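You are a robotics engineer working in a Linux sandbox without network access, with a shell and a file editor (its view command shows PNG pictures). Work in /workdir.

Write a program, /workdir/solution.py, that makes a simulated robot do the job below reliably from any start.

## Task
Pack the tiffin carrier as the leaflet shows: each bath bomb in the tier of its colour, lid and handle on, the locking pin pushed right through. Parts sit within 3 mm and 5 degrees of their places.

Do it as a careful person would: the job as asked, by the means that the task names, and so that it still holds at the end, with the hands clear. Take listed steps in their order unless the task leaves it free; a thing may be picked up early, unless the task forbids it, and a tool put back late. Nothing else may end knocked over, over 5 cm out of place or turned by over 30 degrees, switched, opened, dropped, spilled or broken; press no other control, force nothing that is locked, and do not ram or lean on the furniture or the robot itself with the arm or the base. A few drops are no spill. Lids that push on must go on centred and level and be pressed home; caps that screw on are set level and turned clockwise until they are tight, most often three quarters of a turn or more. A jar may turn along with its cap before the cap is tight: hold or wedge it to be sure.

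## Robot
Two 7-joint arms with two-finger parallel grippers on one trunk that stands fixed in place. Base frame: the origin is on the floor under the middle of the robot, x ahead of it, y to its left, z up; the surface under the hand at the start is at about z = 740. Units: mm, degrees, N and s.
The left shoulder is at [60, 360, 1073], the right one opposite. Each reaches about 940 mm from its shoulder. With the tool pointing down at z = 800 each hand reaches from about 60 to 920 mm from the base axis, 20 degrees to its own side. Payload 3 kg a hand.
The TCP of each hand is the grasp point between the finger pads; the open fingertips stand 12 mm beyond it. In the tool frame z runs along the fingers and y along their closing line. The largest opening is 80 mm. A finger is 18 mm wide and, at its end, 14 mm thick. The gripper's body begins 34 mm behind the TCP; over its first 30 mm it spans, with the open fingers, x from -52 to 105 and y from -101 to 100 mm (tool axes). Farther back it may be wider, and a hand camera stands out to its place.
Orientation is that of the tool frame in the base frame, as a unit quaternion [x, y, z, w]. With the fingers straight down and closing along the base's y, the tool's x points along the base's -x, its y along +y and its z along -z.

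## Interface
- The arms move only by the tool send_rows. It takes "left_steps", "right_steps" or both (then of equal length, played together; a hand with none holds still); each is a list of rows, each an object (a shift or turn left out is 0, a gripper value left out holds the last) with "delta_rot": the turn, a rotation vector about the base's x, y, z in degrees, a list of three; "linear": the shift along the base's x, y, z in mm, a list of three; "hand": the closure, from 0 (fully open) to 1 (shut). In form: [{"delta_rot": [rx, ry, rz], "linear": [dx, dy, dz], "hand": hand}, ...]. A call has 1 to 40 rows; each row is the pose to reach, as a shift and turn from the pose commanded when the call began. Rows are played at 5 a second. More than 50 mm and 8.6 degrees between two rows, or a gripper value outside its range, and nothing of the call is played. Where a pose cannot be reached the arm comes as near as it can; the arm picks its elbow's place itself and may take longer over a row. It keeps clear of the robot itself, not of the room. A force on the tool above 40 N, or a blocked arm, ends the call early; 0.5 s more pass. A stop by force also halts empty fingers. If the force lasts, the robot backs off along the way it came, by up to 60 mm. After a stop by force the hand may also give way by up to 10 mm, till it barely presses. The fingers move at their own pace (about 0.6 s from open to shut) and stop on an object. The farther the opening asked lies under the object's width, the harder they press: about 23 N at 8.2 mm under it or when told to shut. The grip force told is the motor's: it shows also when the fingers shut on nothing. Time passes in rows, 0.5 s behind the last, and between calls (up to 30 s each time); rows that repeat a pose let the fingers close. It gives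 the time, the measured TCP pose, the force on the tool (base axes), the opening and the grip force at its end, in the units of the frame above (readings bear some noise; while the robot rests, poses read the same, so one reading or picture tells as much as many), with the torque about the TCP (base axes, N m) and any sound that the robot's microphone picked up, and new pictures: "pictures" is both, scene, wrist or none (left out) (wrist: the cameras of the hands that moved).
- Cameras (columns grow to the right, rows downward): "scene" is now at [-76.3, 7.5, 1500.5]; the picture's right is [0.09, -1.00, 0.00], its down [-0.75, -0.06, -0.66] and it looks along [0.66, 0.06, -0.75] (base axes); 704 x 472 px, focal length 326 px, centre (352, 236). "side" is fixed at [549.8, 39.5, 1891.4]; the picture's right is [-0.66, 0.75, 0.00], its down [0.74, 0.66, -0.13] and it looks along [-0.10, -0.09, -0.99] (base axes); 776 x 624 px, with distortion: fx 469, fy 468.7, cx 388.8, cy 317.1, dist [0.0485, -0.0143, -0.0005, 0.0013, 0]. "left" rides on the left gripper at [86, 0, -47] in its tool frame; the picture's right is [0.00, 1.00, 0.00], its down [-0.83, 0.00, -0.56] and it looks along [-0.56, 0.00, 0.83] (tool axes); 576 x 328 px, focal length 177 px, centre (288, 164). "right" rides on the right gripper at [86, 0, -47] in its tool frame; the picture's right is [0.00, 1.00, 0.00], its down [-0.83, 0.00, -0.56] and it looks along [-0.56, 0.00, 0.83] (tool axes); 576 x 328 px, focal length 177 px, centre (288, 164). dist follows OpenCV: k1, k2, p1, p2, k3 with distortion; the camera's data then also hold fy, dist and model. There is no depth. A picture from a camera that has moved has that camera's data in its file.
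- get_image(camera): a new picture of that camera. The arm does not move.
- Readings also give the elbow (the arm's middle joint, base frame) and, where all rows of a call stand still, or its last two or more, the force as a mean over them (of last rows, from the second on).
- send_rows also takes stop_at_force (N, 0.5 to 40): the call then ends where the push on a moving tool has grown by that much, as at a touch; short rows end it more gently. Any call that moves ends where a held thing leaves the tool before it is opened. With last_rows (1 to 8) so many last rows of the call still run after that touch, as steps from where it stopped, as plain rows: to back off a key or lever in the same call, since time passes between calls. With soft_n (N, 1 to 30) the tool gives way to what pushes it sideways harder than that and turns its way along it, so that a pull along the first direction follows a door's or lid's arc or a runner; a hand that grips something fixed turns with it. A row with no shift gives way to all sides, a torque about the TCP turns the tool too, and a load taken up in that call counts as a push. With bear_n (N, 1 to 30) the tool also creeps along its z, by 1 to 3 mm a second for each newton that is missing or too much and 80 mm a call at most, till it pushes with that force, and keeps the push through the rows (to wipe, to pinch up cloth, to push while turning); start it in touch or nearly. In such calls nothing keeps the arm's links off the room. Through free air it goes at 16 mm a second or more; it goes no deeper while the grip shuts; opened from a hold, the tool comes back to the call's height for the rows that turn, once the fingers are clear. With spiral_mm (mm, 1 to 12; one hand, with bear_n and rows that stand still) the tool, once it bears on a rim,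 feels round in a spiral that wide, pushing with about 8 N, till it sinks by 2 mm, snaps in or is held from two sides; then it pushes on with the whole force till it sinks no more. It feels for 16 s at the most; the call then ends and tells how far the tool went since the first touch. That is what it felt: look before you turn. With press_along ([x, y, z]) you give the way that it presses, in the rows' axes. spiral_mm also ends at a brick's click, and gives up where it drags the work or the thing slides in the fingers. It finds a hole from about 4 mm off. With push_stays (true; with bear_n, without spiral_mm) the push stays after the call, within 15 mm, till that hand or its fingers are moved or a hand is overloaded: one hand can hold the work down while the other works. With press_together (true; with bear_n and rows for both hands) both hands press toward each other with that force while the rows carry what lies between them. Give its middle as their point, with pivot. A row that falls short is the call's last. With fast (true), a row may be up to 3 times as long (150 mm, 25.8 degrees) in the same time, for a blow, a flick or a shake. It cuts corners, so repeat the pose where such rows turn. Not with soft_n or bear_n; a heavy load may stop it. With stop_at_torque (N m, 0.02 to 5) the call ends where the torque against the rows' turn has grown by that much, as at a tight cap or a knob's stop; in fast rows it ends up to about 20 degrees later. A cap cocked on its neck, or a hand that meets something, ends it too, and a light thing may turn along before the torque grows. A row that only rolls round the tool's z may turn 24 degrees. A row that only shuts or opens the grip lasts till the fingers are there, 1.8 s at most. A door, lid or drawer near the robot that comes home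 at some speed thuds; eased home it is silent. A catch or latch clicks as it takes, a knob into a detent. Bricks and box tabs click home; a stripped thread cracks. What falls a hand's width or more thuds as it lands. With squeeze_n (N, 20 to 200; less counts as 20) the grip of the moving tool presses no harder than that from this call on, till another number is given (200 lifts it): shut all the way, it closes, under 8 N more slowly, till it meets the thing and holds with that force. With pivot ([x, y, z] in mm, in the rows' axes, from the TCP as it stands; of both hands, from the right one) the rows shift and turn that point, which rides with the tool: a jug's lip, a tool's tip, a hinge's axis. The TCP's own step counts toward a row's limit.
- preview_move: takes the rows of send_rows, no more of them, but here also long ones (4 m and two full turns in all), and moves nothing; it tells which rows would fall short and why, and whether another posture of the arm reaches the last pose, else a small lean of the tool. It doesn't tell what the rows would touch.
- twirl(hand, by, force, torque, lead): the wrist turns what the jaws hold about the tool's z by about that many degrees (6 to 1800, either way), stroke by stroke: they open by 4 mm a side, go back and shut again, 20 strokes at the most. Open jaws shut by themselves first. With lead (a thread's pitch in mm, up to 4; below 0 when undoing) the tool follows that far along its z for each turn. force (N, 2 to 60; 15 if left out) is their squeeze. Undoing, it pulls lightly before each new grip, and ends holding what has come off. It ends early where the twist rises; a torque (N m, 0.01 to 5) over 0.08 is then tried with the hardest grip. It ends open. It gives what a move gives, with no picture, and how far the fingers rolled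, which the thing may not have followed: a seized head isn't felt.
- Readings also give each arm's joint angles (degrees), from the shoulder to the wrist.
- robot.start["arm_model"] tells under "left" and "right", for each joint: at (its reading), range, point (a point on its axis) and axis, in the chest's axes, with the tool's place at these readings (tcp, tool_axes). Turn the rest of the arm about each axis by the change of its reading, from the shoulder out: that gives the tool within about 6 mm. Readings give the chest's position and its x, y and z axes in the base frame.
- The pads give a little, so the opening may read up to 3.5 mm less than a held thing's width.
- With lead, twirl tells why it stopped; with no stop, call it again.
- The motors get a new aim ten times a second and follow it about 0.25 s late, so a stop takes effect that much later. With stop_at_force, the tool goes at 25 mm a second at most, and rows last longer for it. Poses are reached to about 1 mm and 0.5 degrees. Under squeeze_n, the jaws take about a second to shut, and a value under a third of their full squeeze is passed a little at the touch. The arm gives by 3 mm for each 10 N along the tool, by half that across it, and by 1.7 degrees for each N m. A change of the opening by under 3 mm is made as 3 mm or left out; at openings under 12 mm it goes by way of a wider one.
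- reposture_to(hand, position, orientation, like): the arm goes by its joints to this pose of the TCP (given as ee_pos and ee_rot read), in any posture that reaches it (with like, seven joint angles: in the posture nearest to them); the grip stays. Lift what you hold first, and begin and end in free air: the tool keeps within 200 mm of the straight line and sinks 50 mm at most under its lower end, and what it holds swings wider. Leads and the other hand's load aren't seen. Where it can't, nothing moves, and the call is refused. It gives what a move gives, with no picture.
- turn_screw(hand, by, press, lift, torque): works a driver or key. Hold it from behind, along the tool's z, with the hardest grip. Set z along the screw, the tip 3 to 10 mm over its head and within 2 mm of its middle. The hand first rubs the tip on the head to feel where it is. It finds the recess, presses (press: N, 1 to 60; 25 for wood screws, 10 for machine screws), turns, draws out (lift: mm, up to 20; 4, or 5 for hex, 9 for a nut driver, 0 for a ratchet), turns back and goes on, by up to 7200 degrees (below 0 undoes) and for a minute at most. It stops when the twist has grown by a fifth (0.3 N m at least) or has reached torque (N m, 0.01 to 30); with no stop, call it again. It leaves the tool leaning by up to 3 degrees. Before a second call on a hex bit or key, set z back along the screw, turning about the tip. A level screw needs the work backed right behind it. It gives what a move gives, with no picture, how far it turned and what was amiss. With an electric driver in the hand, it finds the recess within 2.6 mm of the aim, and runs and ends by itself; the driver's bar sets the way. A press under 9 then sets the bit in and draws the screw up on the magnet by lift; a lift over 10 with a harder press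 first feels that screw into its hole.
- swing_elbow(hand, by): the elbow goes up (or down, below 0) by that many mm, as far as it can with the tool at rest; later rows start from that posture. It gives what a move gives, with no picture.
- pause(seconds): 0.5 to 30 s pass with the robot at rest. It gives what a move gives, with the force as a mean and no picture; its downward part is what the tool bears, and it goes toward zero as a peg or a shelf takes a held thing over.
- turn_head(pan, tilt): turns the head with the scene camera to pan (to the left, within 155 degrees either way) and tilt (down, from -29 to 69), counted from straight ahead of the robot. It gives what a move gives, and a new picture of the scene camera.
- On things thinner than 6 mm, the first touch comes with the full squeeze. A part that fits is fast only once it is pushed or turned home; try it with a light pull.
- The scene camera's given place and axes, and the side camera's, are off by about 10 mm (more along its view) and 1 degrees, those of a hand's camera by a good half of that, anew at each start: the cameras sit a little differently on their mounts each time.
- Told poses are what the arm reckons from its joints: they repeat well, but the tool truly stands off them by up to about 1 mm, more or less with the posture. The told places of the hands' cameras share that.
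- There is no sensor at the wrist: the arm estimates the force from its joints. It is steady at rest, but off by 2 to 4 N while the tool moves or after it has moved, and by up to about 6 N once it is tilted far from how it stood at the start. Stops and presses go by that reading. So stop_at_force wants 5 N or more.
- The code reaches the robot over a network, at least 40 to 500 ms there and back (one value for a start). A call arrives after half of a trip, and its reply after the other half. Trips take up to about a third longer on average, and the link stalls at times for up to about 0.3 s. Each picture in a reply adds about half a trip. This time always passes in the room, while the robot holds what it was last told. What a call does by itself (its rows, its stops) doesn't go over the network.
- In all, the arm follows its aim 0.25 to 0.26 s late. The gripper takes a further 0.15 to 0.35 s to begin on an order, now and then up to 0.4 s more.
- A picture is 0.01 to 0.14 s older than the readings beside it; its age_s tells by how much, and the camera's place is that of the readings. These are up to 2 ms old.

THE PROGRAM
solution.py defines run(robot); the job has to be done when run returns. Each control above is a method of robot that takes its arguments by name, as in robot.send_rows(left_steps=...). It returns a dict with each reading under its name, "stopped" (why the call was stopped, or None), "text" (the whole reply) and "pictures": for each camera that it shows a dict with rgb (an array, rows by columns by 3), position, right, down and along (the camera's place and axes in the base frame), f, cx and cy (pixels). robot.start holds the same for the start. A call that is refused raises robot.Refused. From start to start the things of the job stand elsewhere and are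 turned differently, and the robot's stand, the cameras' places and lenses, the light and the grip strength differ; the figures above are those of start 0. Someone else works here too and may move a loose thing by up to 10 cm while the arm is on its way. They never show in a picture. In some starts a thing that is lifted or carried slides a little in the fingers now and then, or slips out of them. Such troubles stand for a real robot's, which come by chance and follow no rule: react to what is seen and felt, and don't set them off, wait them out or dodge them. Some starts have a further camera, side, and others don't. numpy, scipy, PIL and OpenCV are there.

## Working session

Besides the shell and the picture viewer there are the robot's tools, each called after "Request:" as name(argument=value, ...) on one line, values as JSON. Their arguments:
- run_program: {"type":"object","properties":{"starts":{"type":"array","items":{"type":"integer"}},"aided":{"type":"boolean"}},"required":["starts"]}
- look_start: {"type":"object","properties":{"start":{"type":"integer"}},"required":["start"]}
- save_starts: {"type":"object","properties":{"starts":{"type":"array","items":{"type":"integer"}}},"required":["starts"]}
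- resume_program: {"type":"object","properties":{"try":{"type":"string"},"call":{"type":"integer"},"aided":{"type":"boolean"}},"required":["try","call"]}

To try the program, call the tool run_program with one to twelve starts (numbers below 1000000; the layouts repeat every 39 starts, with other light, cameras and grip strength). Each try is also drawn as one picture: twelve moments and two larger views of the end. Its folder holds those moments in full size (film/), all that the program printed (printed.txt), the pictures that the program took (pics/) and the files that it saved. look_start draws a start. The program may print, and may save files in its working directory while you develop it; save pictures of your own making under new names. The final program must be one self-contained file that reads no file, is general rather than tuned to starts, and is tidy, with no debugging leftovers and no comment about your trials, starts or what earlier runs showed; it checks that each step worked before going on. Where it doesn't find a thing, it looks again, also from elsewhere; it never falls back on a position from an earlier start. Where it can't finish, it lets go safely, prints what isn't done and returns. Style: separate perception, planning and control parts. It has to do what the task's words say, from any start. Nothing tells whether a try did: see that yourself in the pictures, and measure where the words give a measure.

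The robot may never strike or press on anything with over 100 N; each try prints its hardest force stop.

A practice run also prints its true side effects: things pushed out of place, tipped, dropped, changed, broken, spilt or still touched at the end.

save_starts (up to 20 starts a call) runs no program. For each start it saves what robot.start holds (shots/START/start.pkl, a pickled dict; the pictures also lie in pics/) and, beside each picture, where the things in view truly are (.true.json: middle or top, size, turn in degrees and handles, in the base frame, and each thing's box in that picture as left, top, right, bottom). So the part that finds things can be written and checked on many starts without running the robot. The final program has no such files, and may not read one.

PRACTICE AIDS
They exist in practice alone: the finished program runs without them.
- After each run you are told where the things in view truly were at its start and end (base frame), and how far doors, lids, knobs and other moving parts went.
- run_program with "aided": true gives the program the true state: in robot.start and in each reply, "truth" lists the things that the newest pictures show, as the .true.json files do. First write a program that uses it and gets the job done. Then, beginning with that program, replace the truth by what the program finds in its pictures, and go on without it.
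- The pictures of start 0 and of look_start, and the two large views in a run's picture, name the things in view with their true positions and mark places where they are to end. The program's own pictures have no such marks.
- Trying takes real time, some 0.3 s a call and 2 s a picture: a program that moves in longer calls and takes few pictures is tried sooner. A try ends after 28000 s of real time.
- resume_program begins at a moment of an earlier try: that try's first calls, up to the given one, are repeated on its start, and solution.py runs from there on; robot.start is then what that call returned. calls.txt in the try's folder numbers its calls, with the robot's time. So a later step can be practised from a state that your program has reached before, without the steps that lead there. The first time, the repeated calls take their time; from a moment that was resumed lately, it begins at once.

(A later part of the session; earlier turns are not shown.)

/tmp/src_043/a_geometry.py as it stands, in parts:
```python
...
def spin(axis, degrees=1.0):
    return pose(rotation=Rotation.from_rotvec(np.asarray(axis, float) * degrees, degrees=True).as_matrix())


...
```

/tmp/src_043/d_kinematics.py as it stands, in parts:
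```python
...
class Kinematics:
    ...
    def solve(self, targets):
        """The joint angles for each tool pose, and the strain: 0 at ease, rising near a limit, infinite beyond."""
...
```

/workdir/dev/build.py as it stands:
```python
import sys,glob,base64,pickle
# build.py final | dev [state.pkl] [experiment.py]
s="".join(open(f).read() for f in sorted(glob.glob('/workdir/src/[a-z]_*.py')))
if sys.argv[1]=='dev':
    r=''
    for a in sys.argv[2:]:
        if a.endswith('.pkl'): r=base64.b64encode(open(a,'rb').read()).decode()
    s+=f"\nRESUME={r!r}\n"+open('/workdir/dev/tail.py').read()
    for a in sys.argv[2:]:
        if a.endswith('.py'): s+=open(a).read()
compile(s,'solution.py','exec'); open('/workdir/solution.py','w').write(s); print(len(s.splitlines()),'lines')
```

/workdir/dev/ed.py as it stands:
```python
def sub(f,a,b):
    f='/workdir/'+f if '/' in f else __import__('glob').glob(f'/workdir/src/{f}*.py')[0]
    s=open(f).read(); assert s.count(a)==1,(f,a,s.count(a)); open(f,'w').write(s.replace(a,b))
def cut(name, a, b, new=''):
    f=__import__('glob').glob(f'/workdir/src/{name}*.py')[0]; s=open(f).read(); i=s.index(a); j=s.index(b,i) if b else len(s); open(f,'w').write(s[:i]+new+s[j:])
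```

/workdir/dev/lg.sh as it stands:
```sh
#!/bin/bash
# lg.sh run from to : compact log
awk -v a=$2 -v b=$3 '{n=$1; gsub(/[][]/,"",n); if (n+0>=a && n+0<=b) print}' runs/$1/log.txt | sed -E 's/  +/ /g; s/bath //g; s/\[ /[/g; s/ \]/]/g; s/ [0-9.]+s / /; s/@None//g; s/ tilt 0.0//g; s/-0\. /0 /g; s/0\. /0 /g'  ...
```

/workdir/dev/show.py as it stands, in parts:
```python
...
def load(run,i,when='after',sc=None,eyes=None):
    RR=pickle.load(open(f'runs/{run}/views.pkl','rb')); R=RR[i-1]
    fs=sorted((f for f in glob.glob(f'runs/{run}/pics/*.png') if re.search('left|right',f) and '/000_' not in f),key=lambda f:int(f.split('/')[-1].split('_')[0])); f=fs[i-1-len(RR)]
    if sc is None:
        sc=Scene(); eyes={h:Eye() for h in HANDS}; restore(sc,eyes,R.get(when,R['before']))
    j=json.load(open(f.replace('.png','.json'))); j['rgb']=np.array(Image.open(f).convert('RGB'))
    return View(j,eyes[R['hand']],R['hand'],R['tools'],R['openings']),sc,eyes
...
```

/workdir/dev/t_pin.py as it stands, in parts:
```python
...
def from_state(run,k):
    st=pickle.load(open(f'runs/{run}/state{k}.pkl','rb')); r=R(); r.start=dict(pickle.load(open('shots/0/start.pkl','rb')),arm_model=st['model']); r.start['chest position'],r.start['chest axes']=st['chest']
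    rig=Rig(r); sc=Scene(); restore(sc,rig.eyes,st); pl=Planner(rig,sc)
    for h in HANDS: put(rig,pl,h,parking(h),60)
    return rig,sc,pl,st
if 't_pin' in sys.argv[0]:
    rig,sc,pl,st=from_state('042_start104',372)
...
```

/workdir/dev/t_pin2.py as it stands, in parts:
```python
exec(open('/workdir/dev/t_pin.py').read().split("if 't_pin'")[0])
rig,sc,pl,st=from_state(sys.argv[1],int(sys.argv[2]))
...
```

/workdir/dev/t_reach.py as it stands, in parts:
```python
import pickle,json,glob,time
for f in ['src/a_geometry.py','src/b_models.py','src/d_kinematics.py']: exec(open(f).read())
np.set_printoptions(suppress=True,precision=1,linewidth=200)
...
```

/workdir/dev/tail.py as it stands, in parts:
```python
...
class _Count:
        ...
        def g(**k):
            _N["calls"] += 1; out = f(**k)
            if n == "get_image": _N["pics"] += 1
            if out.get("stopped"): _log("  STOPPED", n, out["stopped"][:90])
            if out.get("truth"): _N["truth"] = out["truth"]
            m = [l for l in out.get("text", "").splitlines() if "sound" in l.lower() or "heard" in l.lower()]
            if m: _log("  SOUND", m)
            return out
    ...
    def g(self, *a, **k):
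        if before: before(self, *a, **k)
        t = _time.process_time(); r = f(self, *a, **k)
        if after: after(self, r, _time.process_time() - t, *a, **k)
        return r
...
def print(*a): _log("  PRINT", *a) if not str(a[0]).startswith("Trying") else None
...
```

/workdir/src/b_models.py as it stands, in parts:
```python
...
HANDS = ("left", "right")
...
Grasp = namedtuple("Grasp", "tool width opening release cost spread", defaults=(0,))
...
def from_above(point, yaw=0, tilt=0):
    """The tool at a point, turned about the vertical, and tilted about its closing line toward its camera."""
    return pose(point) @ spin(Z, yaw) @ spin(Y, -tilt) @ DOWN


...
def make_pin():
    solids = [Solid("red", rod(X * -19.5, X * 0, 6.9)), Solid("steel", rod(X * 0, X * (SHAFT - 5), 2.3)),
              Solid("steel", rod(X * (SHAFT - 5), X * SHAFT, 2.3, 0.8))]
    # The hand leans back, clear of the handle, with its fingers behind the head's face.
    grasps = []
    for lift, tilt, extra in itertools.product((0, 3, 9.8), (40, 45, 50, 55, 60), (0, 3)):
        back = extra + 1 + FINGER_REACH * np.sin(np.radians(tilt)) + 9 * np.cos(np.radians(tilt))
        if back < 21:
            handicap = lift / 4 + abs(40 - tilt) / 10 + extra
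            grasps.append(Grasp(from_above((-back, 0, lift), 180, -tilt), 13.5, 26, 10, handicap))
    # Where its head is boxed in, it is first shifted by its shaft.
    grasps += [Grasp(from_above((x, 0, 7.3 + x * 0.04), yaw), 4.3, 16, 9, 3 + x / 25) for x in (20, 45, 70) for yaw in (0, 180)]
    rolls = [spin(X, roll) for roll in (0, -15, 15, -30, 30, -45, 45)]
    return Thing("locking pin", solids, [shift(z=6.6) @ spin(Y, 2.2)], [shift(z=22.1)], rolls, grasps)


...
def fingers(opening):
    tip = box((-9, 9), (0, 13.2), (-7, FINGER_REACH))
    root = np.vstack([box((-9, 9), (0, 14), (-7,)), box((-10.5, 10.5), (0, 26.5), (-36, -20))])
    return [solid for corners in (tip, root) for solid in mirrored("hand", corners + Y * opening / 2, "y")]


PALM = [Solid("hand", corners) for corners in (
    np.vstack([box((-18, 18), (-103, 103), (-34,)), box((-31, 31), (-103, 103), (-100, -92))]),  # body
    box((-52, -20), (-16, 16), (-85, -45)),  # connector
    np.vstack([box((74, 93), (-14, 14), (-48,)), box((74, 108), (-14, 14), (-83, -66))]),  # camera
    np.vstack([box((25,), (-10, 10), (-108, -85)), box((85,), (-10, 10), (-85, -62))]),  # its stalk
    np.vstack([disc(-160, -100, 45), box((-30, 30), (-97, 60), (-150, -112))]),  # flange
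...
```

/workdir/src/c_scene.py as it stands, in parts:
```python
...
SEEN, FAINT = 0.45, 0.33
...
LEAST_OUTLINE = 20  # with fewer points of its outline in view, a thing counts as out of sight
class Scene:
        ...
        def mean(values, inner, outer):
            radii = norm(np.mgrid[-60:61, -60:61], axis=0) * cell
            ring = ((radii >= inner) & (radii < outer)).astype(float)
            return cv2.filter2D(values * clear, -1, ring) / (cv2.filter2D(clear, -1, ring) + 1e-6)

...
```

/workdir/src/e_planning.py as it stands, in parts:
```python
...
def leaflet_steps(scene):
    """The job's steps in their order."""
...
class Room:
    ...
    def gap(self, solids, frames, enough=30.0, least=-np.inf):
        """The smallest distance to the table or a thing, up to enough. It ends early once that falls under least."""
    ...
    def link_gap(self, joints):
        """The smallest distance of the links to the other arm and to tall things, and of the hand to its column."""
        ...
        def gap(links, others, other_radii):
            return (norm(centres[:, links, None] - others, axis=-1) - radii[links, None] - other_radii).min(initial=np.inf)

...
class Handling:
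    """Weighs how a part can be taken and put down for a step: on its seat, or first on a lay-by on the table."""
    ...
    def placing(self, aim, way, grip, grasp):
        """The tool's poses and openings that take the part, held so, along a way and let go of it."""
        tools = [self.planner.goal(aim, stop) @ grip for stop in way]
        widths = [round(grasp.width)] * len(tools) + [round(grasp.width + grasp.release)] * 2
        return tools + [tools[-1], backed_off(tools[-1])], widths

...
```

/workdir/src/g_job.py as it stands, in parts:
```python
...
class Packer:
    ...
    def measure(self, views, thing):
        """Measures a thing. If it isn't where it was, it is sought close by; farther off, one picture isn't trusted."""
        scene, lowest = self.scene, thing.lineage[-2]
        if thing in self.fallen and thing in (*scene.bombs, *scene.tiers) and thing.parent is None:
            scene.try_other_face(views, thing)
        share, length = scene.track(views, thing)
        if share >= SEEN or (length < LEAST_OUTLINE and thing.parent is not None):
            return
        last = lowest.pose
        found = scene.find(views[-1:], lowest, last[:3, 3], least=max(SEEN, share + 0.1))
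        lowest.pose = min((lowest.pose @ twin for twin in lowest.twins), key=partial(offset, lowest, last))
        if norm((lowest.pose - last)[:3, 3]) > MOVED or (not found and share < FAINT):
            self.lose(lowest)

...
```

View /workdir/dev/m0.png

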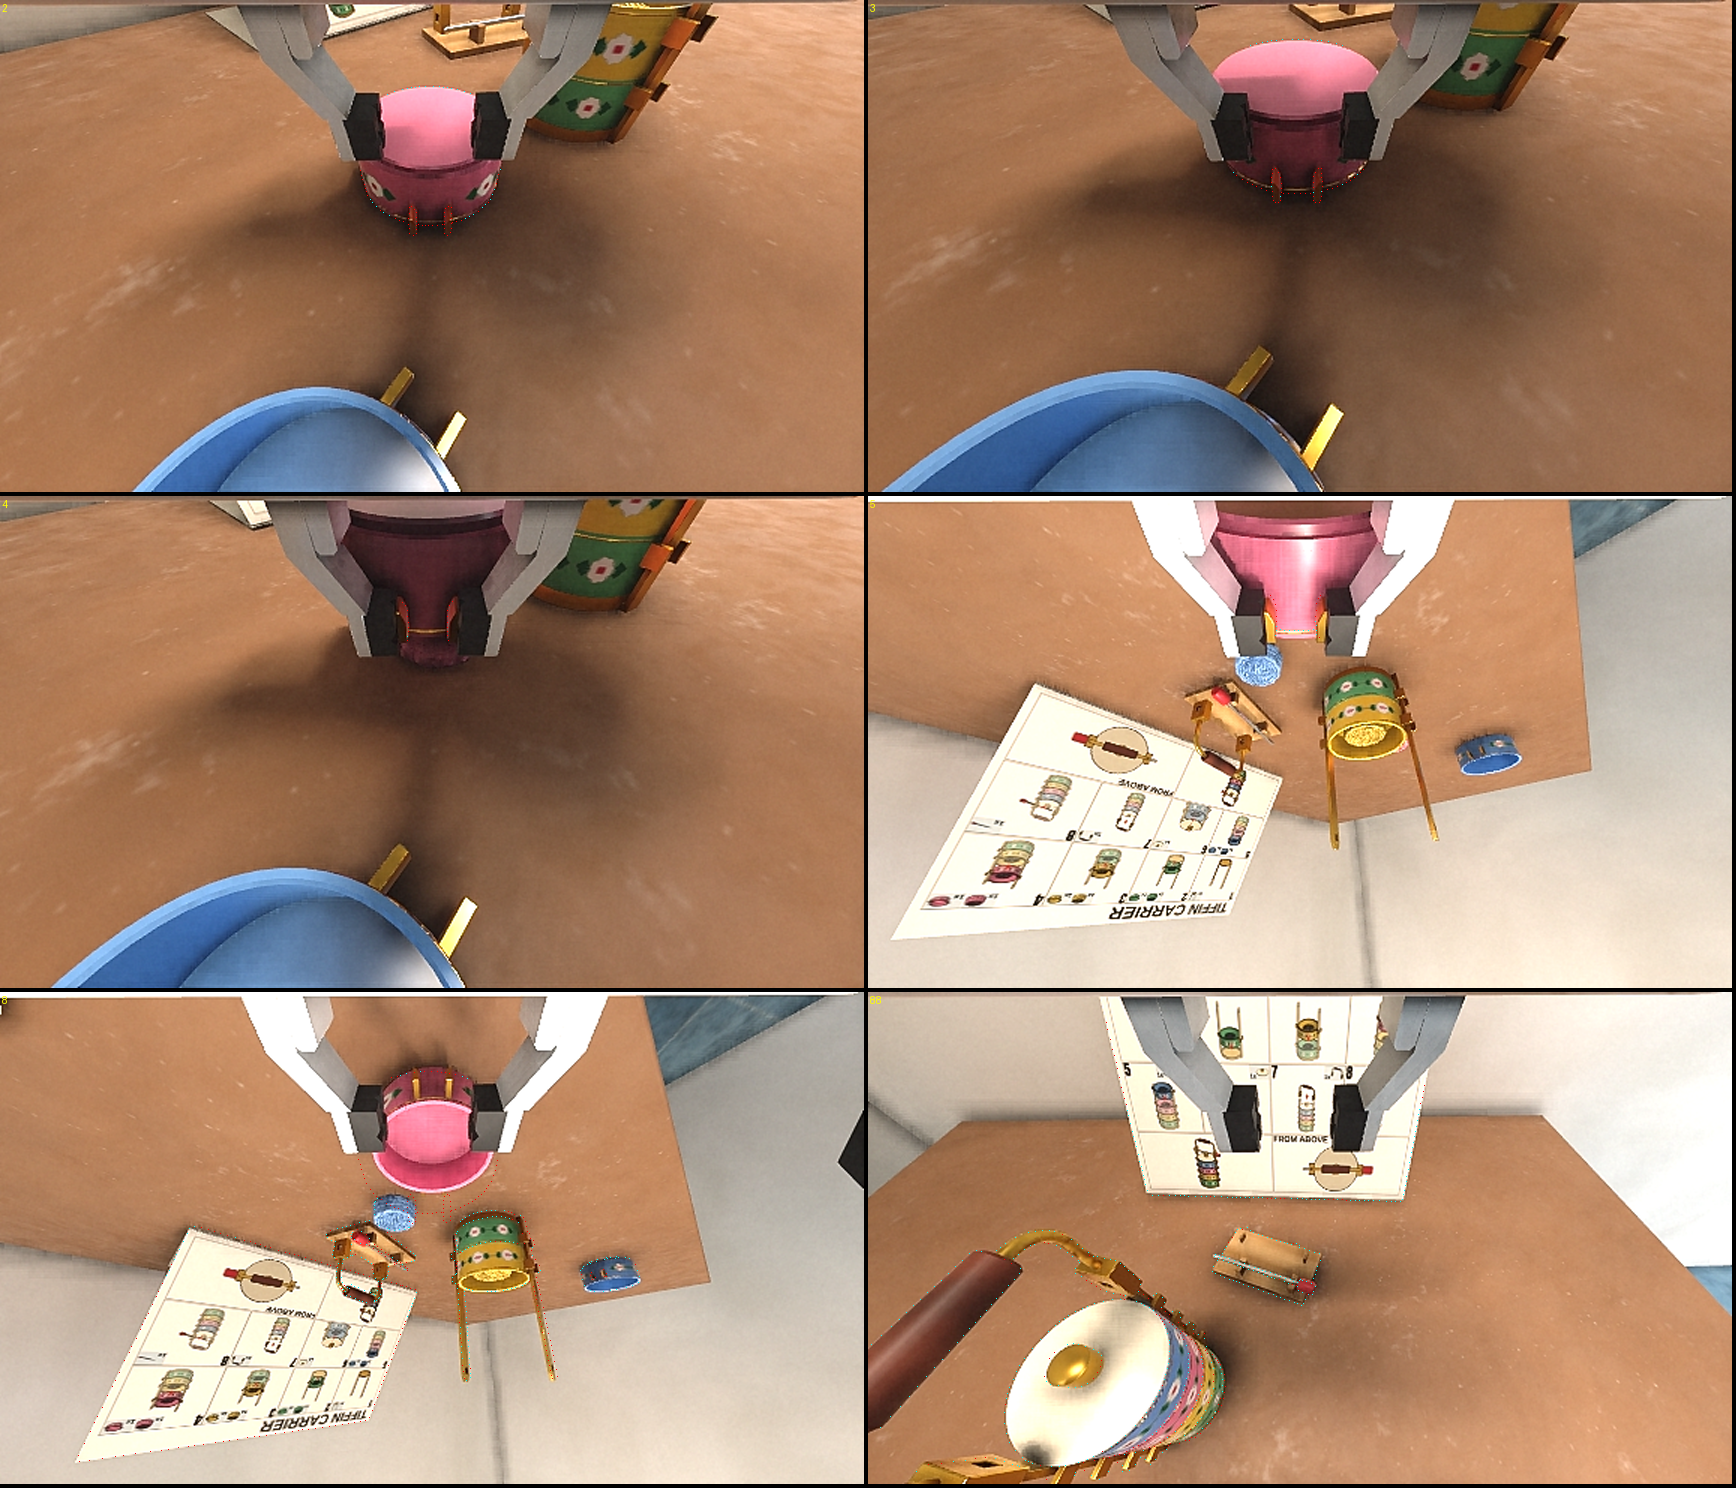

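```bash
cd /workdir; cat > dev/t_pin3.py <<'EOF'
exec(open('/workdir/dev/t_pin.py').read().split("if 't_pin'")[0])
rig,sc,pl,st=from_state(sys.argv[1],int(sys.argv[2]))
rolls=(-60,-45,-30,-15,0,15,30,45,60); sc.pin.twins=[spin(X,r) for r in rolls]
step=leaflet_steps(sc)[-1]; H=Handling(pl,step,sc.pin)
def rep(h,tools,ops):
    room=H.rooms[h]; J,S=pl.kinematics[h].solve(tools)
    return f"{S.max():4.1f}/{min(room.gap(fingers(o),[x]) for x,o in zip(tools,ops)):4.1f}/{min(room.gap(PALM,[x]) for x in tools):3.0f}/{min(room.link_gap(j) for j in J):4.0f}"
print(rolls)
for h in HANDS:
  for end in (0,1):
    for tilt in (0,10,20,25,30,35,40,45):
        back=1+12*np.sin(np.radians(tilt))+9*np.cos(np.radians(tilt)); g=Grasp(from_above((-back,0,0),180,-tilt),13.5,26,10,0)
        print(h[0],end,f'{tilt:2d}',*[rep(h,*H.placing(step,w,g.tool,g)) for w in step.ways[9*end:9*end+9]])
EOF
python dev/t_pin3.py 045_start104 482; cat dev/t_plan.py
```

```text
(-60, -45, -30, -15, 0, 15, 30, 45, 60)
l 0  0  inf/-0.1/  5/ 110  inf/ 0.3/ -2/ 101  inf/ 0.3/ -5/  96 11.1/ 0.2/ -7/  96  6.9/ 0.0/-14/  98  5.7/ 0.2/ -7/  94  3.4/ 0.3/ -5/  94  1.2/ 0.1/ -2/ 100  0.1/-0.1/  5/ 110
l 0 10  inf/ 1.0/ 10/ 117  inf/ 1.0/  5/ 109  inf/ 1.1/  3/  97  inf/ 1.0/  0/ 105  inf/ 1.1/ -2/ 107  inf/ 1.0/ -0/ 103  8.3/ 1.1/  3/ 103  4.3/ 1.0/  5/ 108  1.5/ 1.0/ 10/ 117
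l 0 20  inf/ 1.0/ 16/ 101  inf/ 0.9/ 11/  67  inf/ 0.9/ 10/  39  inf/ 0.8/  8/  60  inf/ 1.1/  6/  84  inf/ 0.8/  8/  80  inf/ 0.9/ 10/ 101  9.2/ 0.9/ 11/ 115  4.8/ 1.0/ 16/ 124
l 0 25  inf/ 1.0/ 19/  79  inf/ 1.1/ 14/  45  inf/ 0.8/ 13/  12  inf/ 1.0/ 10/  35  inf/ 0.9/  9/  60  inf/ 0.8/ 10/  52  inf/ 0.8/ 14/  76 12.3/ 0.9/ 14/ 119  7.2/ 1.0/ 19/ 127
l 0 30  inf/ 0.9/ 22/  58  inf/ 0.8/ 17/  24  inf/ 0.8/ 16/ -15  inf/ 0.7/ 15/  12  inf/ 0.8/ 13/  34  inf/ 0.8/ 15/  25  inf/ 1.0/ 16/  52  inf/ 1.0/ 17/  99 10.0/ 0.8/ 22/ 123
l 0 35  inf/ 0.8/ 25/  37  inf/ 0.9/ 19/   5  inf/ 0.8/ 19/ -42  inf/ 1.0/ 20/   9  inf/ 0.8/ 19/  11  inf/ 1.0/ 19/  -2  inf/ 0.8/ 19/  37  inf/ 0.9/ 20/  79  inf/ 0.8/ 25/ 113
l 0 40  inf/ 0.8/ 28/  18  inf/ 0.8/ 22/ -13  inf/ 0.8/ 21/ -66  inf/ 0.7/ 22/ -12  inf/ 0.8/ 22/  -1  inf/ 0.8/ 22/ -29  inf/ 1.2/ 21/  23  inf/ 1.1/ 22/  61  inf/ 0.8/ 28/ 102
l 0 45  inf/ 0.7/ 30/   1  inf/ 0.8/ 25/ -61  inf/ 0.9/ 24/ -83  inf/ 0.7/ 24/ -32  inf/ 1.1/ 25/ -20  inf/ 0.8/ 24/ -53  inf/ 1.0/ 24/   8  inf/ 0.8/ 25/  44  inf/ 0.9/ 30/  85
l 1  0  0.0/-0.1/  5/  99  0.0/ 0.1/ -2/  87  0.0/ 0.3/ -5/  78  0.0/ 0.2/ -7/  73  0.0/ 0.0/-14/  72  0.0/ 0.2/ -7/  75  0.0/ 0.3/ -5/  80  0.0/ 0.3/ -2/  89  0.2/-0.1/  5/ 101
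l 1 10  0.0/ 1.0/ 10/ 109  0.0/ 1.0/  5/  99  0.0/ 1.1/  3/  90  0.0/ 1.0/  0/  86  0.0/ 1.1/ -2/  84  0.0/ 1.0/ -0/  86  0.0/ 1.1/  3/  90  0.0/ 1.0/  5/  98  0.0/ 1.0/ 10/ 108
l 1 20  inf/ 1.0/ 16/  97 11.3/ 0.9/ 11/ 104  2.4/ 0.9/ 10/  99  0.4/ 0.8/  8/  94  0.0/ 1.1/  6/  93  0.0/ 0.8/  8/  95  0.0/ 0.9/ 10/  99  0.3/ 0.9/ 11/ 106  2.1/ 1.0/ 16/  84
l 1 25  inf/ 1.0/ 19/ 103  inf/ 0.9/ 14/  90  inf/ 0.8/ 14/  91 11.8/ 0.8/ 10/  99  5.7/ 0.9/  9/  98  4.3/ 1.0/ 10/ 100  5.4/ 0.8/ 13/ 104 10.2/ 1.1/ 14/  91  inf/ 1.0/ 19/  65
l 1 30  inf/ 0.8/ 22/ 104  inf/ 1.0/ 17/  86  inf/ 1.0/ 16/  90  inf/ 0.8/ 15/  91  inf/ 0.8/ 13/  93  inf/ 0.7/ 15/ 103  inf/ 0.8/ 16/ 102  inf/ 0.8/ 17/  83  inf/ 0.9/ 16/  66
l 1 35  inf/ 0.8/ 25/  88  inf/ 0.9/ 20/  86  inf/ 0.8/ 19/  87  inf/ 1.0/ 19/  87  inf/ 0.8/ 19/  89  inf/ 1.0/ 20/  92  inf/ 0.8/ 19/  95  inf/ 0.9/ 19/  82  inf/ 0.8/ -3/  63
l 1 40  inf/ 0.8/ 28/  81  inf/ 1.1/ 22/  83  inf/ 1.2/ 21/  76  inf/ 0.8/ 22/  84  inf/ 0.8/ 22/  85  inf/ 0.7/ 22/  87  inf/ 0.8/ 21/  89  inf/ 0.8/ 20/  82  inf/ 0.8/-15/  62
l 1 45  inf/ 0.9/ 10/  82  inf/ 0.8/ 25/  75  inf/ 1.0/ 24/  78  inf/ 0.8/ 24/  76  inf/ 1.1/ 25/  67  inf/ 0.7/ 24/  83  inf/ 0.9/ 24/  84  inf/ 0.8/  3/  72  inf/ 0.7/-27/  63
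r 0  0  inf/-0.1/  5/   3  inf/ 0.3/ -2/  17  inf/ 0.3/ -5/  44  0.1/ 0.2/ -7/  47  0.0/ 0.0/-14/  52  0.0/ 0.2/ -7/  63  0.0/ 0.3/ -5/  73  4.7/ 0.1/ -2/ 118  inf/-0.1/  5/ 111
r 0 10  inf/ 1.0/ 10/ -38  inf/ 1.0/  5/ -30  inf/ 1.1/  3/  11  0.0/ 1.0/  0/  14  0.0/ 1.1/ -2/  33  0.0/ 1.0/ -0/  62  0.0/ 1.1/  3/  89  3.4/ 1.0/  5/  97  inf/ 1.0/ 10/ 130
r 0 20  inf/ 1.0/ 16/ -55  inf/ 0.9/ 11/ -40  inf/ 0.9/ 10/ -26  0.0/ 0.8/  8/ -11  0.0/ 1.1/  6/  22  0.0/ 0.8/  8/  61  0.1/ 0.9/ 10/  76  3.7/ 0.9/ 11/  48  inf/ 1.0/ 16/  92
r 0 25  inf/ 1.0/ 19/ -54  inf/ 1.1/ 14/ -52  4.8/ 0.8/ 13/ -41  0.0/ 1.0/ 10/ -21  0.0/ 0.9/  9/  19  0.0/ 0.8/ 10/  38  0.3/ 0.8/ 14/  56  inf/ 0.9/ 14/  49  inf/ 1.0/ 19/  69
r 0 30  inf/ 0.9/ 22/ -64  inf/ 0.8/ 17/ -59  0.9/ 0.8/ 16/ -54  0.0/ 0.7/ 15/ -28  0.0/ 0.8/ 13/  10  0.0/ 0.8/ 15/  16  0.6/ 1.0/ 16/  35  inf/ 1.0/ 17/  63  inf/ 0.8/ 22/  79
r 0 35  inf/ 0.8/ 25/ -66  inf/ 0.9/ 19/ -60  0.0/ 0.8/ 19/ -63  0.0/ 1.0/ 20/ -33  0.0/ 0.8/ 19/ -12  0.0/ 1.0/ 19/  -6  1.0/ 0.8/ 19/  15  inf/ 0.9/ 20/  44  inf/ 0.8/ 25/  65
r 0 40  inf/ 0.8/ 28/ -70  inf/ 0.8/ 22/ -65  0.0/ 0.8/ 21/ -67  0.0/ 0.7/ 22/ -35  0.0/ 0.8/ 22/ -34  0.1/ 0.8/ 22/ -27  1.4/ 1.2/ 21/  -4  inf/ 1.1/ 22/  27  inf/ 0.8/ 28/  51
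r 0 45  inf/ 0.7/ 30/ -78  5.7/ 0.8/ 25/ -66  0.0/ 0.9/ 24/ -65  0.0/ 0.7/ 24/ -41  0.0/ 1.1/ 25/ -54  0.2/ 0.8/ 24/ -46  1.7/ 1.0/ 24/ -22  inf/ 0.8/ 25/  10  inf/ 0.9/ 30/  37
r 1  0  inf/-0.1/  5/ 101  0.2/ 0.1/ -2/  91  0.0/ 0.3/ -5/  83 11.2/ 0.2/ -7/  79  inf/ 0.0/-14/  77  inf/ 0.2/ -7/  71  inf/ 0.3/ -5/  59  inf/ 0.3/ -2/  41  inf/-0.1/  5/  25
r 1 10  1.9/ 1.0/ 10/ 108  0.0/ 1.0/  5/ 101  3.8/ 1.1/  3/  95  inf/ 1.0/  0/  90  inf/ 1.1/ -2/  87  inf/ 1.0/ -0/  80  inf/ 1.1/  3/  63  inf/ 1.0/  5/  46  inf/ 1.0/ 10/  31
r 1 20  0.9/ 1.0/ 16/ 116  6.6/ 0.9/ 11/ 109  inf/ 0.9/ 10/ 104  inf/ 0.8/  8/  99  inf/ 1.1/  6/  98  inf/ 0.8/  8/  82  inf/ 0.9/ 10/  64  inf/ 0.9/ 11/  48  inf/ 1.0/ 16/  35
r 1 25  7.7/ 1.0/ 19/ 111  inf/ 0.9/ 14/ 113  inf/ 0.8/ 14/ 108  inf/ 0.8/ 10/ 104  inf/ 0.9/  9/ 100  inf/ 1.0/ 10/  83  inf/ 0.8/ 13/  66  inf/ 1.1/ 14/  50  inf/ 1.0/ 19/  37
r 1 30  inf/ 0.8/ 22/  98  inf/ 1.0/ 17/ 117  inf/ 1.0/ 16/ 113  inf/ 0.8/ 15/ 109  inf/ 0.8/ 13/ 101  inf/ 0.7/ 15/  85  inf/ 0.8/ 16/  68  inf/ 0.8/ 17/  53  inf/ 0.9/ 16/  40
r 1 35  inf/ 0.8/ 25/  95  inf/ 0.9/ 20/ 110  inf/ 0.8/ 19/ 118  inf/ 1.0/ 19/ 114  inf/ 0.8/ 19/ 101  inf/ 1.0/ 20/  86  inf/ 0.8/ 19/  71  inf/ 0.9/ 19/  56  inf/ 0.8/ -3/  44
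r 1 40  inf/ 0.8/ 28/  88  inf/ 1.1/ 22/ 102  inf/ 1.2/ 21/ 123  inf/ 0.8/ 22/ 120  inf/ 0.8/ 22/ 102  inf/ 0.7/ 22/  88  inf/ 0.8/ 21/  74  inf/ 0.8/ 20/  60  inf/ 0.8/-15/  49
r 1 45  inf/ 0.9/ 10/  83  inf/ 0.8/ 25/  87  inf/ 1.0/ 24/ 126  inf/ 0.8/ 24/ 124  inf/ 1.1/ 25/ 103  inf/ 0.7/ 24/  90  inf/ 0.9/ 24/  77  inf/ 0.8/  3/  65  inf/ 0.7/-27/  54
exec(open('/workdir/dev/common.py').read())
class R: pass
def from_truth(sc,s,flip=0):
    T=truth(s)
    for t in sc.things:
        tr=T.get(t.name)
        if tr is None: continue
        yaw=tr['yaw']+(180 if t is sc.pin else 0); rot=spin(Z,yaw)
        if t is sc.handle and tr['tilt']>45: rot=rot@spin(Z,180*flip)@spin(X,92.5)
        if t is sc.pin: rot=rot@spin(Y,tr['tilt'])
        mid=(t.corners.min(0)+t.corners.max(0))/2
        t.pose=pose(np.array(tr['centre'])-carry(rot,mid))@rot
        if not t.perches: t.pose[2,3]=TABLE
        else: t.pose[2,3]+=max(0,TABLE-carry(t.pose,t.corners)[:,2].min())
def setup(s,flip=0):
    r=R(); r.start=pickle.load(open(f'shots/{s}/start.pkl','rb')); rig=Rig(r); sc=Scene(); from_truth(sc,s,flip); return rig,sc,Planner(rig,sc)
def short(t): return t.name[0]+t.name.split()[-1][:3]
def put(rig,pl,h,t,op=None):
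    rig.reading=dict(rig.reading); rig.reading[h+'_ee_pos']=t[:3,3]; rig.reading[h+'_ee_rot']=Rotation.from_matrix(t[:3,:3]).as_quat(); rig.reading[h+'_joint angles']=pl.posture(h,t)
    if op is not None: rig.reading[h+'_grip_width']=op
def plan_all(rig,sc,pl,only=None):
    o=[]
    for st in leaflet_steps(sc):
        t0=time.time(); tag=''
        if only is None or only(st):
          for k in range(3):
            for h in HANDS: put(rig,pl,h,parking(h),60)
            c=pl.taking(st,[])
            if not c: tag+=' **NONE**'; break
            part,h,g=c; t=part.placed(rig.tools)@g.tool; put(rig,pl,h,parking(h),g.opening)
            if not pl.route(h,backed_off(t)): tag+=' **NOROUTE0**'
            put(rig,pl,h,shift(z=LIFT)@t,g.width)
            part.parent,part.pose=h,inv(g.tool); d=pl.putting(st,g)
            if not d: tag+=' **NOPUT**'; break
            end=pl.goal(d[0],d[1][0])@g.tool; legs=pl.route(h,end)
            if not legs: tag+=' **NOROUTE**'
            else:
                P=[p for l in legs for p in l]; hs=np.array([carry(p@part.pose,part.corners)[:,2].min()-TABLE for p in P]); gap=pl.room(h).gap(hand_solids(g.width)+[Solid('',carry(part.pose,part.corners))],max(legs,key=len))
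                if hs.max()>max(90,hs[-1]+25) or gap<12: tag+=f' h{hs.max():.0f}/g{gap:.0f}'
            put(rig,pl,h,end)
            if part is sc.pin and d[0] is st:
                w=next(pl.watch_posts(*d),None)
                if w is None: tag+=' **NOWATCH**'
                else:
                    tag+=f' w{abs((w@CAMERA)[:3,2]@end[:3,1]):.1f}/{norm((w@CAMERA)[:3,3]-carry(part.placed(rig.tools),X*90)):.0f}'
                    if not pl.route(other(h),w): tag+='**NOWROUTE**'
            part.parent,part.pose=d[0].target,shift(z=-d[0].drop)@(d[0].ways[0] if part is sc.pin and not d[0].target else d[1])[-1]
            if d[0] is st: tag+=f' {h[0]}{g.cost:.0f}'*int('via' in tag or g.cost>3.5); break
            tag+=f' via({short(part)},{h[0]}{g.cost:.0f})'
        dt=time.time()-t0
        if tag or dt>20: o.append(short(st.part)+tag+(f" {dt:.0f}s" if dt>20 else ''))
        st.part.parent,st.part.pose=st.target,shift(z=-st.drop)@st.ways[0][-1]
    return ' | '.join(o)
def disturb(sc,rng,t):
    others=KDTree(np.vstack([carry(x.pose,x.cloud)[::5,:2] for x in sc.known() if x is not t]))
    for _ in range(100):
        a=rng.uniform(0,6.28); d=rng.uniform(50,100); P=shift(d*np.cos(a),d*np.sin(a))@t.pose@spin(Z,rng.uniform(-20,20))
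        if t.perches: P=shift(*P[:2,3],TABLE)@spin(Z,bearing(P[:,0]))@t.stances[0]
        if others.query(carry(P,t.cloud)[::5,:2])[0].min()>15 and P[0,3]>290: t.pose=P; return
if 't_plan' in sys.argv[0]:
  for a in sys.argv[1:]:
    if 'r' in a:
        n=int(a[1:]); rng=np.random.default_rng(n); rig,sc,pl=setup(n%39); t=sc.frame if n%3==0 else sc.parts[rng.integers(12)]; disturb(sc,rng,t)
        r=plan_all(rig,sc,pl,lambda st: t in st[:2] or t is sc.frame)
        if r: print(a,t,t.placed(rig.tools)[:2,3].round() if t is sc.frame else '',r,flush=True)
    else:
        r=plan_all(*setup(int(a.strip('f')),'f' in a))
        if r: print(a,r,flush=True)
```

```bash
cd /workdir; cat > /tmp/e1.py <<'EOF'
exec(open('dev/ed.py').read())
sub('b_models','''(40, 45, 50, 55, 60), (0, 3)):''','''(20, 30, 40, 45, 50, 55, 60), (0, 3)):''')
sub('b_models','''abs(40 - tilt) / 10 + extra''','''max((tilt - 40) / 10, (40 - tilt) / 3) + extra''')
sub('b_models','''    # The hand leans back, clear of the handle, with its fingers behind the head's face.
''','''    # The hand leans back, clear of the handle and best so far that it sees the tip, with its fingers behind the head's face.
''')
sub('g_job','''        if share >= SEEN or (length < LEAST_OUTLINE and thing.parent is not None):
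''','''        least = SEEN / 2 if thing.overturned else SEEN  # its rim lies in its own shade
        if share >= least or (length < LEAST_OUTLINE and thing.parent is not None):
''')
EOF
python /tmp/e1.py; python dev/build.py dev runs/045_start104/state482.pkl
```

```text
2071 lines
```

Request:
resume_program(try="045_start104", call=482, aided=true)

```text
start 104: the program ran to its end; ended at 884 s after 55 calls; force stops 0; side effects: none; picture: runs/046_start104/film.png
truly, at the start (base frame, mm): tiffin frame middle [530.0, 200.0, 834.0], turned 168.0 degrees; green tier middle [652.0, 448.0, 759.0], turned -43.0 degrees; green bath bomb middle [456.0, 90.0, 751.0], turned -144.0 degrees; yellow tier middle [500.0, 327.0, 759.0], turned -7.0 degrees; yellow bath bomb middle [562.0, -33.0, 751.0], turned 48.0 degrees; pink tier middle [708.0, 296.0, 759.0], turned -32.0 degrees; pink bath bomb middle [421.0, -97.0, 751.0], turned -31.0 degrees; blue tier middle [458.0, 487.0, 759.0], turned -83.0 degrees; blue bath bomb middle [575.0, 76.0, 751.0], turned 113.0 degrees; tiffin lid middle [557.0, -237.0, 755.0], turned -64.0 degrees; tiffin handle middle [700.0, 112.0, 786.0], turned -111.0 degrees; locking pin middle [658.0, 124.0, 763.0], turned -111.0 degrees; handle rest middle [681.0, 119.0, 752.0], turned -111.0 degrees
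truly, at the end (base frame, mm): tiffin frame middle [529.0, 202.0, 834.0], turned 166.0 degrees; green tier middle [529.0, 201.0, 765.0], turned -14.0 degrees; yellow tier middle [529.0, 201.0, 799.0], turned -13.0 degrees; yellow bath bomb middle [529.0, 202.0, 798.0], turned 61.0 degrees; pink tier middle [529.0, 201.0, 833.0], turned -13.0 degrees; blue tier middle [528.0, 202.0, 867.0], turned -14.0 degrees; blue bath bomb middle [528.0, 202.0, 866.0], turned -162.0 degrees; tiffin lid middle [483.0, -83.0, 755.0], turned -53.0 degrees; tiffin handle middle [529.0, 202.0, 942.0], turned -14.0 degrees; locking pin middle [533.0, 201.0, 916.0], turned -14.0 degrees
calls 537 pics 21 undone [] troubles [] moves []
```

```bash
cd /workdir; python - <<'EOF'
import pickle
V=pickle.load(open('runs/046_start104/views.pkl','rb'))
for v in V[:3]: print(v['index'],v['calls'],{k:x['centre'] for k,x in v['truth'].items() if 'lid' in k})
EOF
sed -n '405,416p' runs/046_start104/calls.txt | cut -c1-160; echo; sed -n '405,416p' runs/045_start104/calls.txt | cut -c1-160; dev/lg.sh 046_start104 482 540 'route\|cpu\|elbow\|reposture' 200
```

```text
1 491 {'lid': [483.0, -83.0, 755.0]}
2 493 {'lid': [483.0, -83.0, 755.0]}
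3 497 {'lid': [483.0, -83.0, 755.0]}
405 686.4 s send_rows
406 687.6 s send_rows
407 687.7 s get_image
408 690.2 s send_rows
409 692.6 s send_rows
410 694.8 s send_rows
411 695.8 s send_rows
412 696.8 s send_rows
413 697.9 s send_rows
414 698.0 s get_image
415 699.5 s send_rows
416 699.7 s get_image

405 686.1 s send_rows
406 687.3 s send_rows
407 687.4 s get_image
408 689.8 s send_rows
409 693.4 s send_rows
410 695.6 s send_rows
411 696.7 s send_rows
412 697.7 s send_rows
413 698.7 s send_rows
414 698.9 s get_image
415 700.4 s send_rows
416 700.5 s get_image
[482] ADVANCE locking pin None []
[483] grip left 26 -> 27.3 0.0
[484] go right [400 -430 1330.] [0.7 0.] [22 -36 -20 112 -12 103 2] dq 33.0
[490] go left [628. 47. 813.] [0.5 0.1] [50 42 -19 100 -10 45 -69] dq 10.0
[491] pic [1] locking pin [640.9 77.6 761.9] yaw 68.6 tilt 0.8 sup 0.86/115 ERR [1.1 0.1 -0.5] -0.4
[492] slide True miss [0.2 0.1 -0.3 0 0.1 0.] F [0.3 0.1 1.6]
[493] pic [1, 2] locking pin [641. 77.6 761.9] yaw 68.5 tilt 0.8 sup 0.90/249 ERR [1.3 0.1 -0.5] -0.5
[494] slide True miss [0 -0.3 0.4 0 0.1 -0.] F [0.9 0.6 1.6]
[495] grip left 0 -> 13.5 42.6
[497] pic [3] locking pin@left slip [-0.5 0 -0.5 0.1 -0.1 -0.1] sup 0.88/140 ERR [0.8 -0.2 0.5] -0.4
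[497] ADVANCE locking pin left []
[501] go left [728. 156. 916.] [0.5 0.2] [18 55 -16 59 38 95 -19] dq 23.0
[503] go right [607. 26. 1041.] [0.7 0.2] [51 16 -21 110 43 42 -77] dq 26.0
[504] align [190.3 0 176.2]
[506] pic [5, 6] frame [529.7 202. 740.] yaw -14.0 sup 0.67/356 ERR [0.7 1. -0.1] -1.0
[506] pic [5, 6] locking pin@left slip [-0.6 -0.6 0.1 -0.1 -1.8 0.1] sup 0.89/194 ERR [-0.9 -0.1 0.5] -0.4 T30
[506] at [190.2 3.2 176.] ERR [0.5 1. -0.1] -1.3 locking pin@left slip [-0.4 -0.6 0.2 -0.1 -1.9 0.2] ERR [-1.1 -0.1 0.4] -0.4 T30
[507] slide True miss [-0.2 0.2 0.7 0.3 -0.1 -0.5] F [1.6 -1.6 -0.5]
[509] pic [7, 8] frame [529.4 202.4 740.] yaw -14.3 sup 0.68/364 ERR [0.4 1.4 -0.1] -1.3
[509] pic [7, 8] locking pin@left slip [-0.7 -0.1 0.5 -0.1 -1.7 0.1] sup 0.92/198 ERR [-1.2 0 0.1] -0.9 T30
[509] at [190.4 -0.3 175.1] ERR [0.8 1.3 -0.1] -1.2 locking pin@left slip [-0.5 -0.1 0.4 -0.1 -1.6 0.1] ERR [-1.2 0.1 0.4] -1.0 T30
[510] slide True miss [0.3 0.2 -0.3 0.1 0.3 0.3] F [2. -2.2 -0.7]
[512] pic [9, 10] frame [529.7 201.8 740.] yaw -14.2 sup 0.70/363 ERR [0.7 0.8 -0.1] -1.2
[512] pic [9, 10] locking pin@left slip [-0.8 -0.4 0.5 0 -1.8 -0.] sup 0.93/194 ERR [-1.3 -0.7 0.1] -0.4 T30
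[512] at [190.1 -0.2 176.6] ERR [0.6 0.8 -0.1] -1.2 locking pin@left slip [-0.5 -0.4 0.4 0 -1.9 -0.] ERR [-1.5 -0.6 0.2] -0.3 T30
[512] left [0.3 0.1 -0.4 0.2 0.4 0.2]
[513] slide True miss [0.2 0 -0.2 0.1 0.3 0.3] F [2.4 -1.4 -1.4]
[515] pic [11, 12] locking pin@left slip [-0.7 -0.3 0.4 0 -1.5 -0.] sup 0.93/195 ERR [-0.8 0.4 0.3] -0.5 T30
[515] at [175.2 0 176.3] ERR [0.6 0.4 -0.1] -1.1 locking pin@left slip [-0.8 -0.3 0.4 0 -1.5 -0.] ERR [-0.7 0.3 0.2] -0.5 T30
[516] slide True miss [0.3 -0.3 -0.8 0.1 0.2 0.4] F [2.4 -2.1 -0.3]
[518] pic [13, 14] locking pin@left slip [-0.8 -0.5 0.3 0 -1.8 -0.1] sup 0.93/186 ERR [-1.2 -0.5 0.9] -0.3 T30
[518] at [158.3 0.8 177.3] ERR [0.2 0.3 -0.1] -1.2 locking pin@left slip [-0.5 -0.5 0.2 0 -1.9 -0.1] ERR [-1.4 -0.3 1.] -0.3 T30
[519] slide True miss [0.2 0.2 -0.5 -0.1 0.2 0.3] F [2.3 -2.4 -0.1]
[521] pic [15, 16] locking pin@left slip [-0.5 -0.2 0.4 0 -1.8 0.] sup 0.93/160 ERR [-1.5 0 0.5] -0.3 T30
[521] at [127.4 1.5 176.9] ERR [0.1 0.2 -0.1] -1.5 locking pin@left slip [-0.4 -0.2 0.1 0 -1.8 0.] ERR [-1.5 0.1 0.7] -0.3 T30
[522] slide True miss [0 -0.6 0.1 0.1 0.3 0.3] F [1.3 -1. 0.3]
[524] pic [17, 18] locking pin@left slip [0.7 -0.5 -0.2 0.1 -3.1 -0.] sup 0.84/123 ERR [-2.2 0 -0.5] 0.3 T30
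[524] at [91.9 1. 177.4] ERR [-0.3 1.5 -0.1] -1.4 locking pin@left slip [1.3 -0.5 -0.6 0.1 -2.8 -0.] ERR [-2.4 0.6 0.3] 0.2 T30
[525] slide True miss [-0.1 0.2 -0.6 0.1 0.2 0.1] F [4.4 -3.9 0.4]
[527] pic [19, 20] locking pin@left slip [1.2 -0.1 -0.6 0 -1.8 0.] sup 0.88/92 ERR [-2.2 1.3 1.7] -0.1 T30
[527] at [51.7 0 177.8] ERR [0 -0.3 -0.1] -0.1 locking pin@left slip [1. -0.1 -0.5 0 -1.9 0.] ERR [-2.1 1.1 1.5] -0.0 T30
[528] grip left 23.5 -> 23.4 0.0
[530] track [21] locking pin@frame [53. 0.4 176.4] yaw -180.0 tilt 30.0 sup 0.81/47 ERR [-1.1 0.5 0.2] 0.7 T30
[534] go left [400 430 1330.] [0.4 0.5] [18 -36 -18 112 -10 102 1] dq 30.0
[536] go right [400 -430 1330.] [0.6 0.5] [24 -37 -22 112 -13 103 3] dq 36.0
```

```bash
cd /workdir; cat > dev/t_bomb.py <<'EOF'
import sys,glob,pickle,re,numpy as np
np.set_printoptions(precision=1,suppress=True,linewidth=200)
allf=[]
for r in sys.argv[1:]:
  for d in sorted(glob.glob(f'runs/{r}_*')):
    try: V=pickle.load(open(d+'/views.pkl','rb'))
    except Exception: continue
    out=[]
    for c in ('green','yellow','pink','blue'):
        tab,frm,bel_t,bel_f=[],[],None,None
        for v in V:
            T=v['truth']; b,t=T.get(c+' bath bomb'),T.get(c+' tier'); st=v.get('after',v['before'])['things']
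            if st[c+' bath bomb'][0]!=c+' tier': 
                if not frm: tab=[]
                continue
            if b and t:
                e=np.subtract(b['centre'],t['centre'])[:2]
                a=np.radians(t['yaw']); e=np.array([[np.cos(a),np.sin(a)],[-np.sin(a),np.cos(a)]])@e
                if st[c+' tier'][0]=='None': tab.append(e); bel_t=np.hypot(*st[c+' bath bomb'][1][:2,3])
                elif st[c+' tier'][0]=='frame': frm.append(e); bel_f=np.hypot(*st[c+' bath bomb'][1][:2,3])
        if tab and frm:
            f=np.linalg.norm(np.mean(frm,0)); allf.append((np.linalg.norm(np.mean(tab,0)),bel_t,f,bel_f)); out.append('%.1f(%.1f)>%.1f(%.1f)'%allf[-1]+('!' if f>2.4 else ' '))
    print(d[5:].ljust(14),*out)
A=np.array(allf); print(len(A),'mean',A.mean(0),'true final >2.5:',(A[:,2]>2.5).mean().round(2),'>3:',(A[:,2]>3).mean().round(2))
EOF
python dev/t_bomb.py 042 043; cat dev/t_rel.py | head -40
```

```text
042_start100   0.0(0.5)>1.4(2.1)  2.0(1.6)>1.2(2.5)  1.4(0.5)>1.0(1.6)  0.0(0.5)>0.0(0.5) 
042_start102   1.4(1.1)>0.2(1.5)  1.4(1.6)>1.0(0.7)  0.0(0.7)>1.1(0.5)  1.0(0.5)>0.5(0.5) 
042_start103   1.0(0.0)>1.2(1.6)  1.4(1.8)>1.2(1.8)  0.0(1.0)>1.0(1.1)  1.0(0.7)>1.2(0.7) 
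042_start104   1.4(1.6)>1.4(1.8)  1.2(2.1)>1.4(2.1)  1.0(0.5)>1.0(1.0)  1.0(0.5)>1.0(0.5) 
042_start108   1.0(0.7)>0.5(1.1)  0.0(1.0)>1.4(1.8)  1.0(1.1)>0.0(0.7)  1.0(1.8)>1.8(1.5) 
042_start115   0.0(0.5)>0.1(0.5)  0.0(0.5)>0.6(1.1)  1.0(1.1)>1.4(1.1)  0.0(0.5)>0.2(1.1) 
042_start116   0.0(0.0)>0.9(1.8)  1.0(1.1)>2.0(2.7)  1.4(1.6)>1.4(1.1)  1.4(1.1)>1.0(1.0) 
042_start86    1.4(0.5)>0.8(2.1)  1.0(0.7)>1.0(2.5)  1.0(0.0)>0.0(1.0)  0.0(0.5)>0.0(0.5) 
042_start94    0.0(0.7)>0.0(0.7)  1.0(0.5)>0.4(1.1)  1.0(0.7)>0.5(0.5)  1.0(0.5)>0.0(0.5) 
042_start97    1.0(0.5)>1.0(1.6)  0.0(0.5)>1.6(1.6)  9.5(0.0)>1.3(0.5)  0.0(0.0)>0.2(0.7) 
042_start98    0.0(0.5)>0.3(0.5)  1.0(1.6)>2.2(2.7)  0.0(0.5)>0.0(1.1)  1.4(1.5)>1.0(1.6) 
043_start104   1.4(1.1)>1.6(2.1)  1.0(1.1)>0.0(1.1)  4.7(1.1)>5.4(1.1)!
043_start115   0.0(0.0)>1.0(0.0)  0.0(0.0)>1.0(1.4)  1.4(1.8)>1.0(1.6)  0.0(1.0)>0.2(1.1) 
043_start78    1.4(1.1)>1.0(0.7)  1.0(0.7)>0.4(0.5)  1.4(0.5)>0.0(0.5)  1.4(1.4)>2.3(2.5) 
043_start79    0.0(0.5)>0.0(1.4)  0.8(1.8)>1.4(0.5)  1.4(1.8)>1.6(1.6)  2.0(1.5)>1.0(1.1) 
043_start80    1.0(0.7)>1.0(0.5)  1.4(1.1)>0.9(2.2)  0.0(0.0)>0.7(1.1)  1.0(0.7)>2.8(2.5)!
043_start81    0.0(0.7)>0.1(0.7)  1.0(0.7)>1.0(1.0)  2.2(2.0)>2.2(2.1)  1.0(0.5)>0.0(1.4) 
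043_start82    0.0(0.0)>0.0(1.1)  1.0(0.5)>3.2(2.5)! 0.0(0.5)>0.0(0.0)  1.0(1.0)>1.0(0.5) 
043_start83    2.2(1.8)>1.4(1.8)  2.0(1.5)>2.2(2.5)  1.4(1.0)>0.1(0.7)  1.0(1.1)>1.1(1.6) 
043_start84    0.0(0.5)>1.1(0.7)  1.0(1.6)>0.9(1.4)  0.0(1.1)>1.0(1.6)  1.0(1.1)>0.8(0.0) 
043_start85    1.0(1.0)>1.3(2.7)  2.0(2.2)>2.3(1.8)  1.0(0.5)>0.9(1.5)  0.0(0.7)>1.3(1.1) 
83 mean [1.  0.9 1.  1.3] true final >2.5: 0.04 >3: 0.02
import re,sys,glob
rows=[]
for f in sorted(sum((glob.glob(f'runs/{r}_*/log.txt') for r in sys.argv[1:]),[])):
    L=open(f).read().splitlines()
    for i,l in enumerate(L):
        m=re.search(r'grip (\w+) 40 -> ([\d.]+)',l)
        if not m: continue
        rel=[x for x in L[max(0,i-6):i] if ' grip ' in x]
        took=[x for x in L[:i] if re.search(r'grip \w+ 0 -> 4',x)][-1]
        at=[x for x in L[max(0,i-9):i] if '   at [' in x]
        nxt=[x for x in L[i:i+8] if 'in_tier' in x]
        g=lambda s:re.search(r'-> ([\d.]+) ([\d.]+)',s).groups()
        rows.append((float(g(rel[-1])[0]),f.split('/')[1],g(took),len(rel),float(m.group(2))>44,re.search(r'at (\[.*?\])',at[-1]).group(1) if at else '', re.search(r'True (\[.*?\])',nxt[0]).group(1) if nxt and 'True' in nxt[0] else ''))
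for r in sorted(rows): print(r[0],r[1][:3]+r[1][9:],*r[2],r[3],'STAY' if r[4] else '',re.sub(' +',' ',r[5]),re.sub(' +',' ',r[6]))
```

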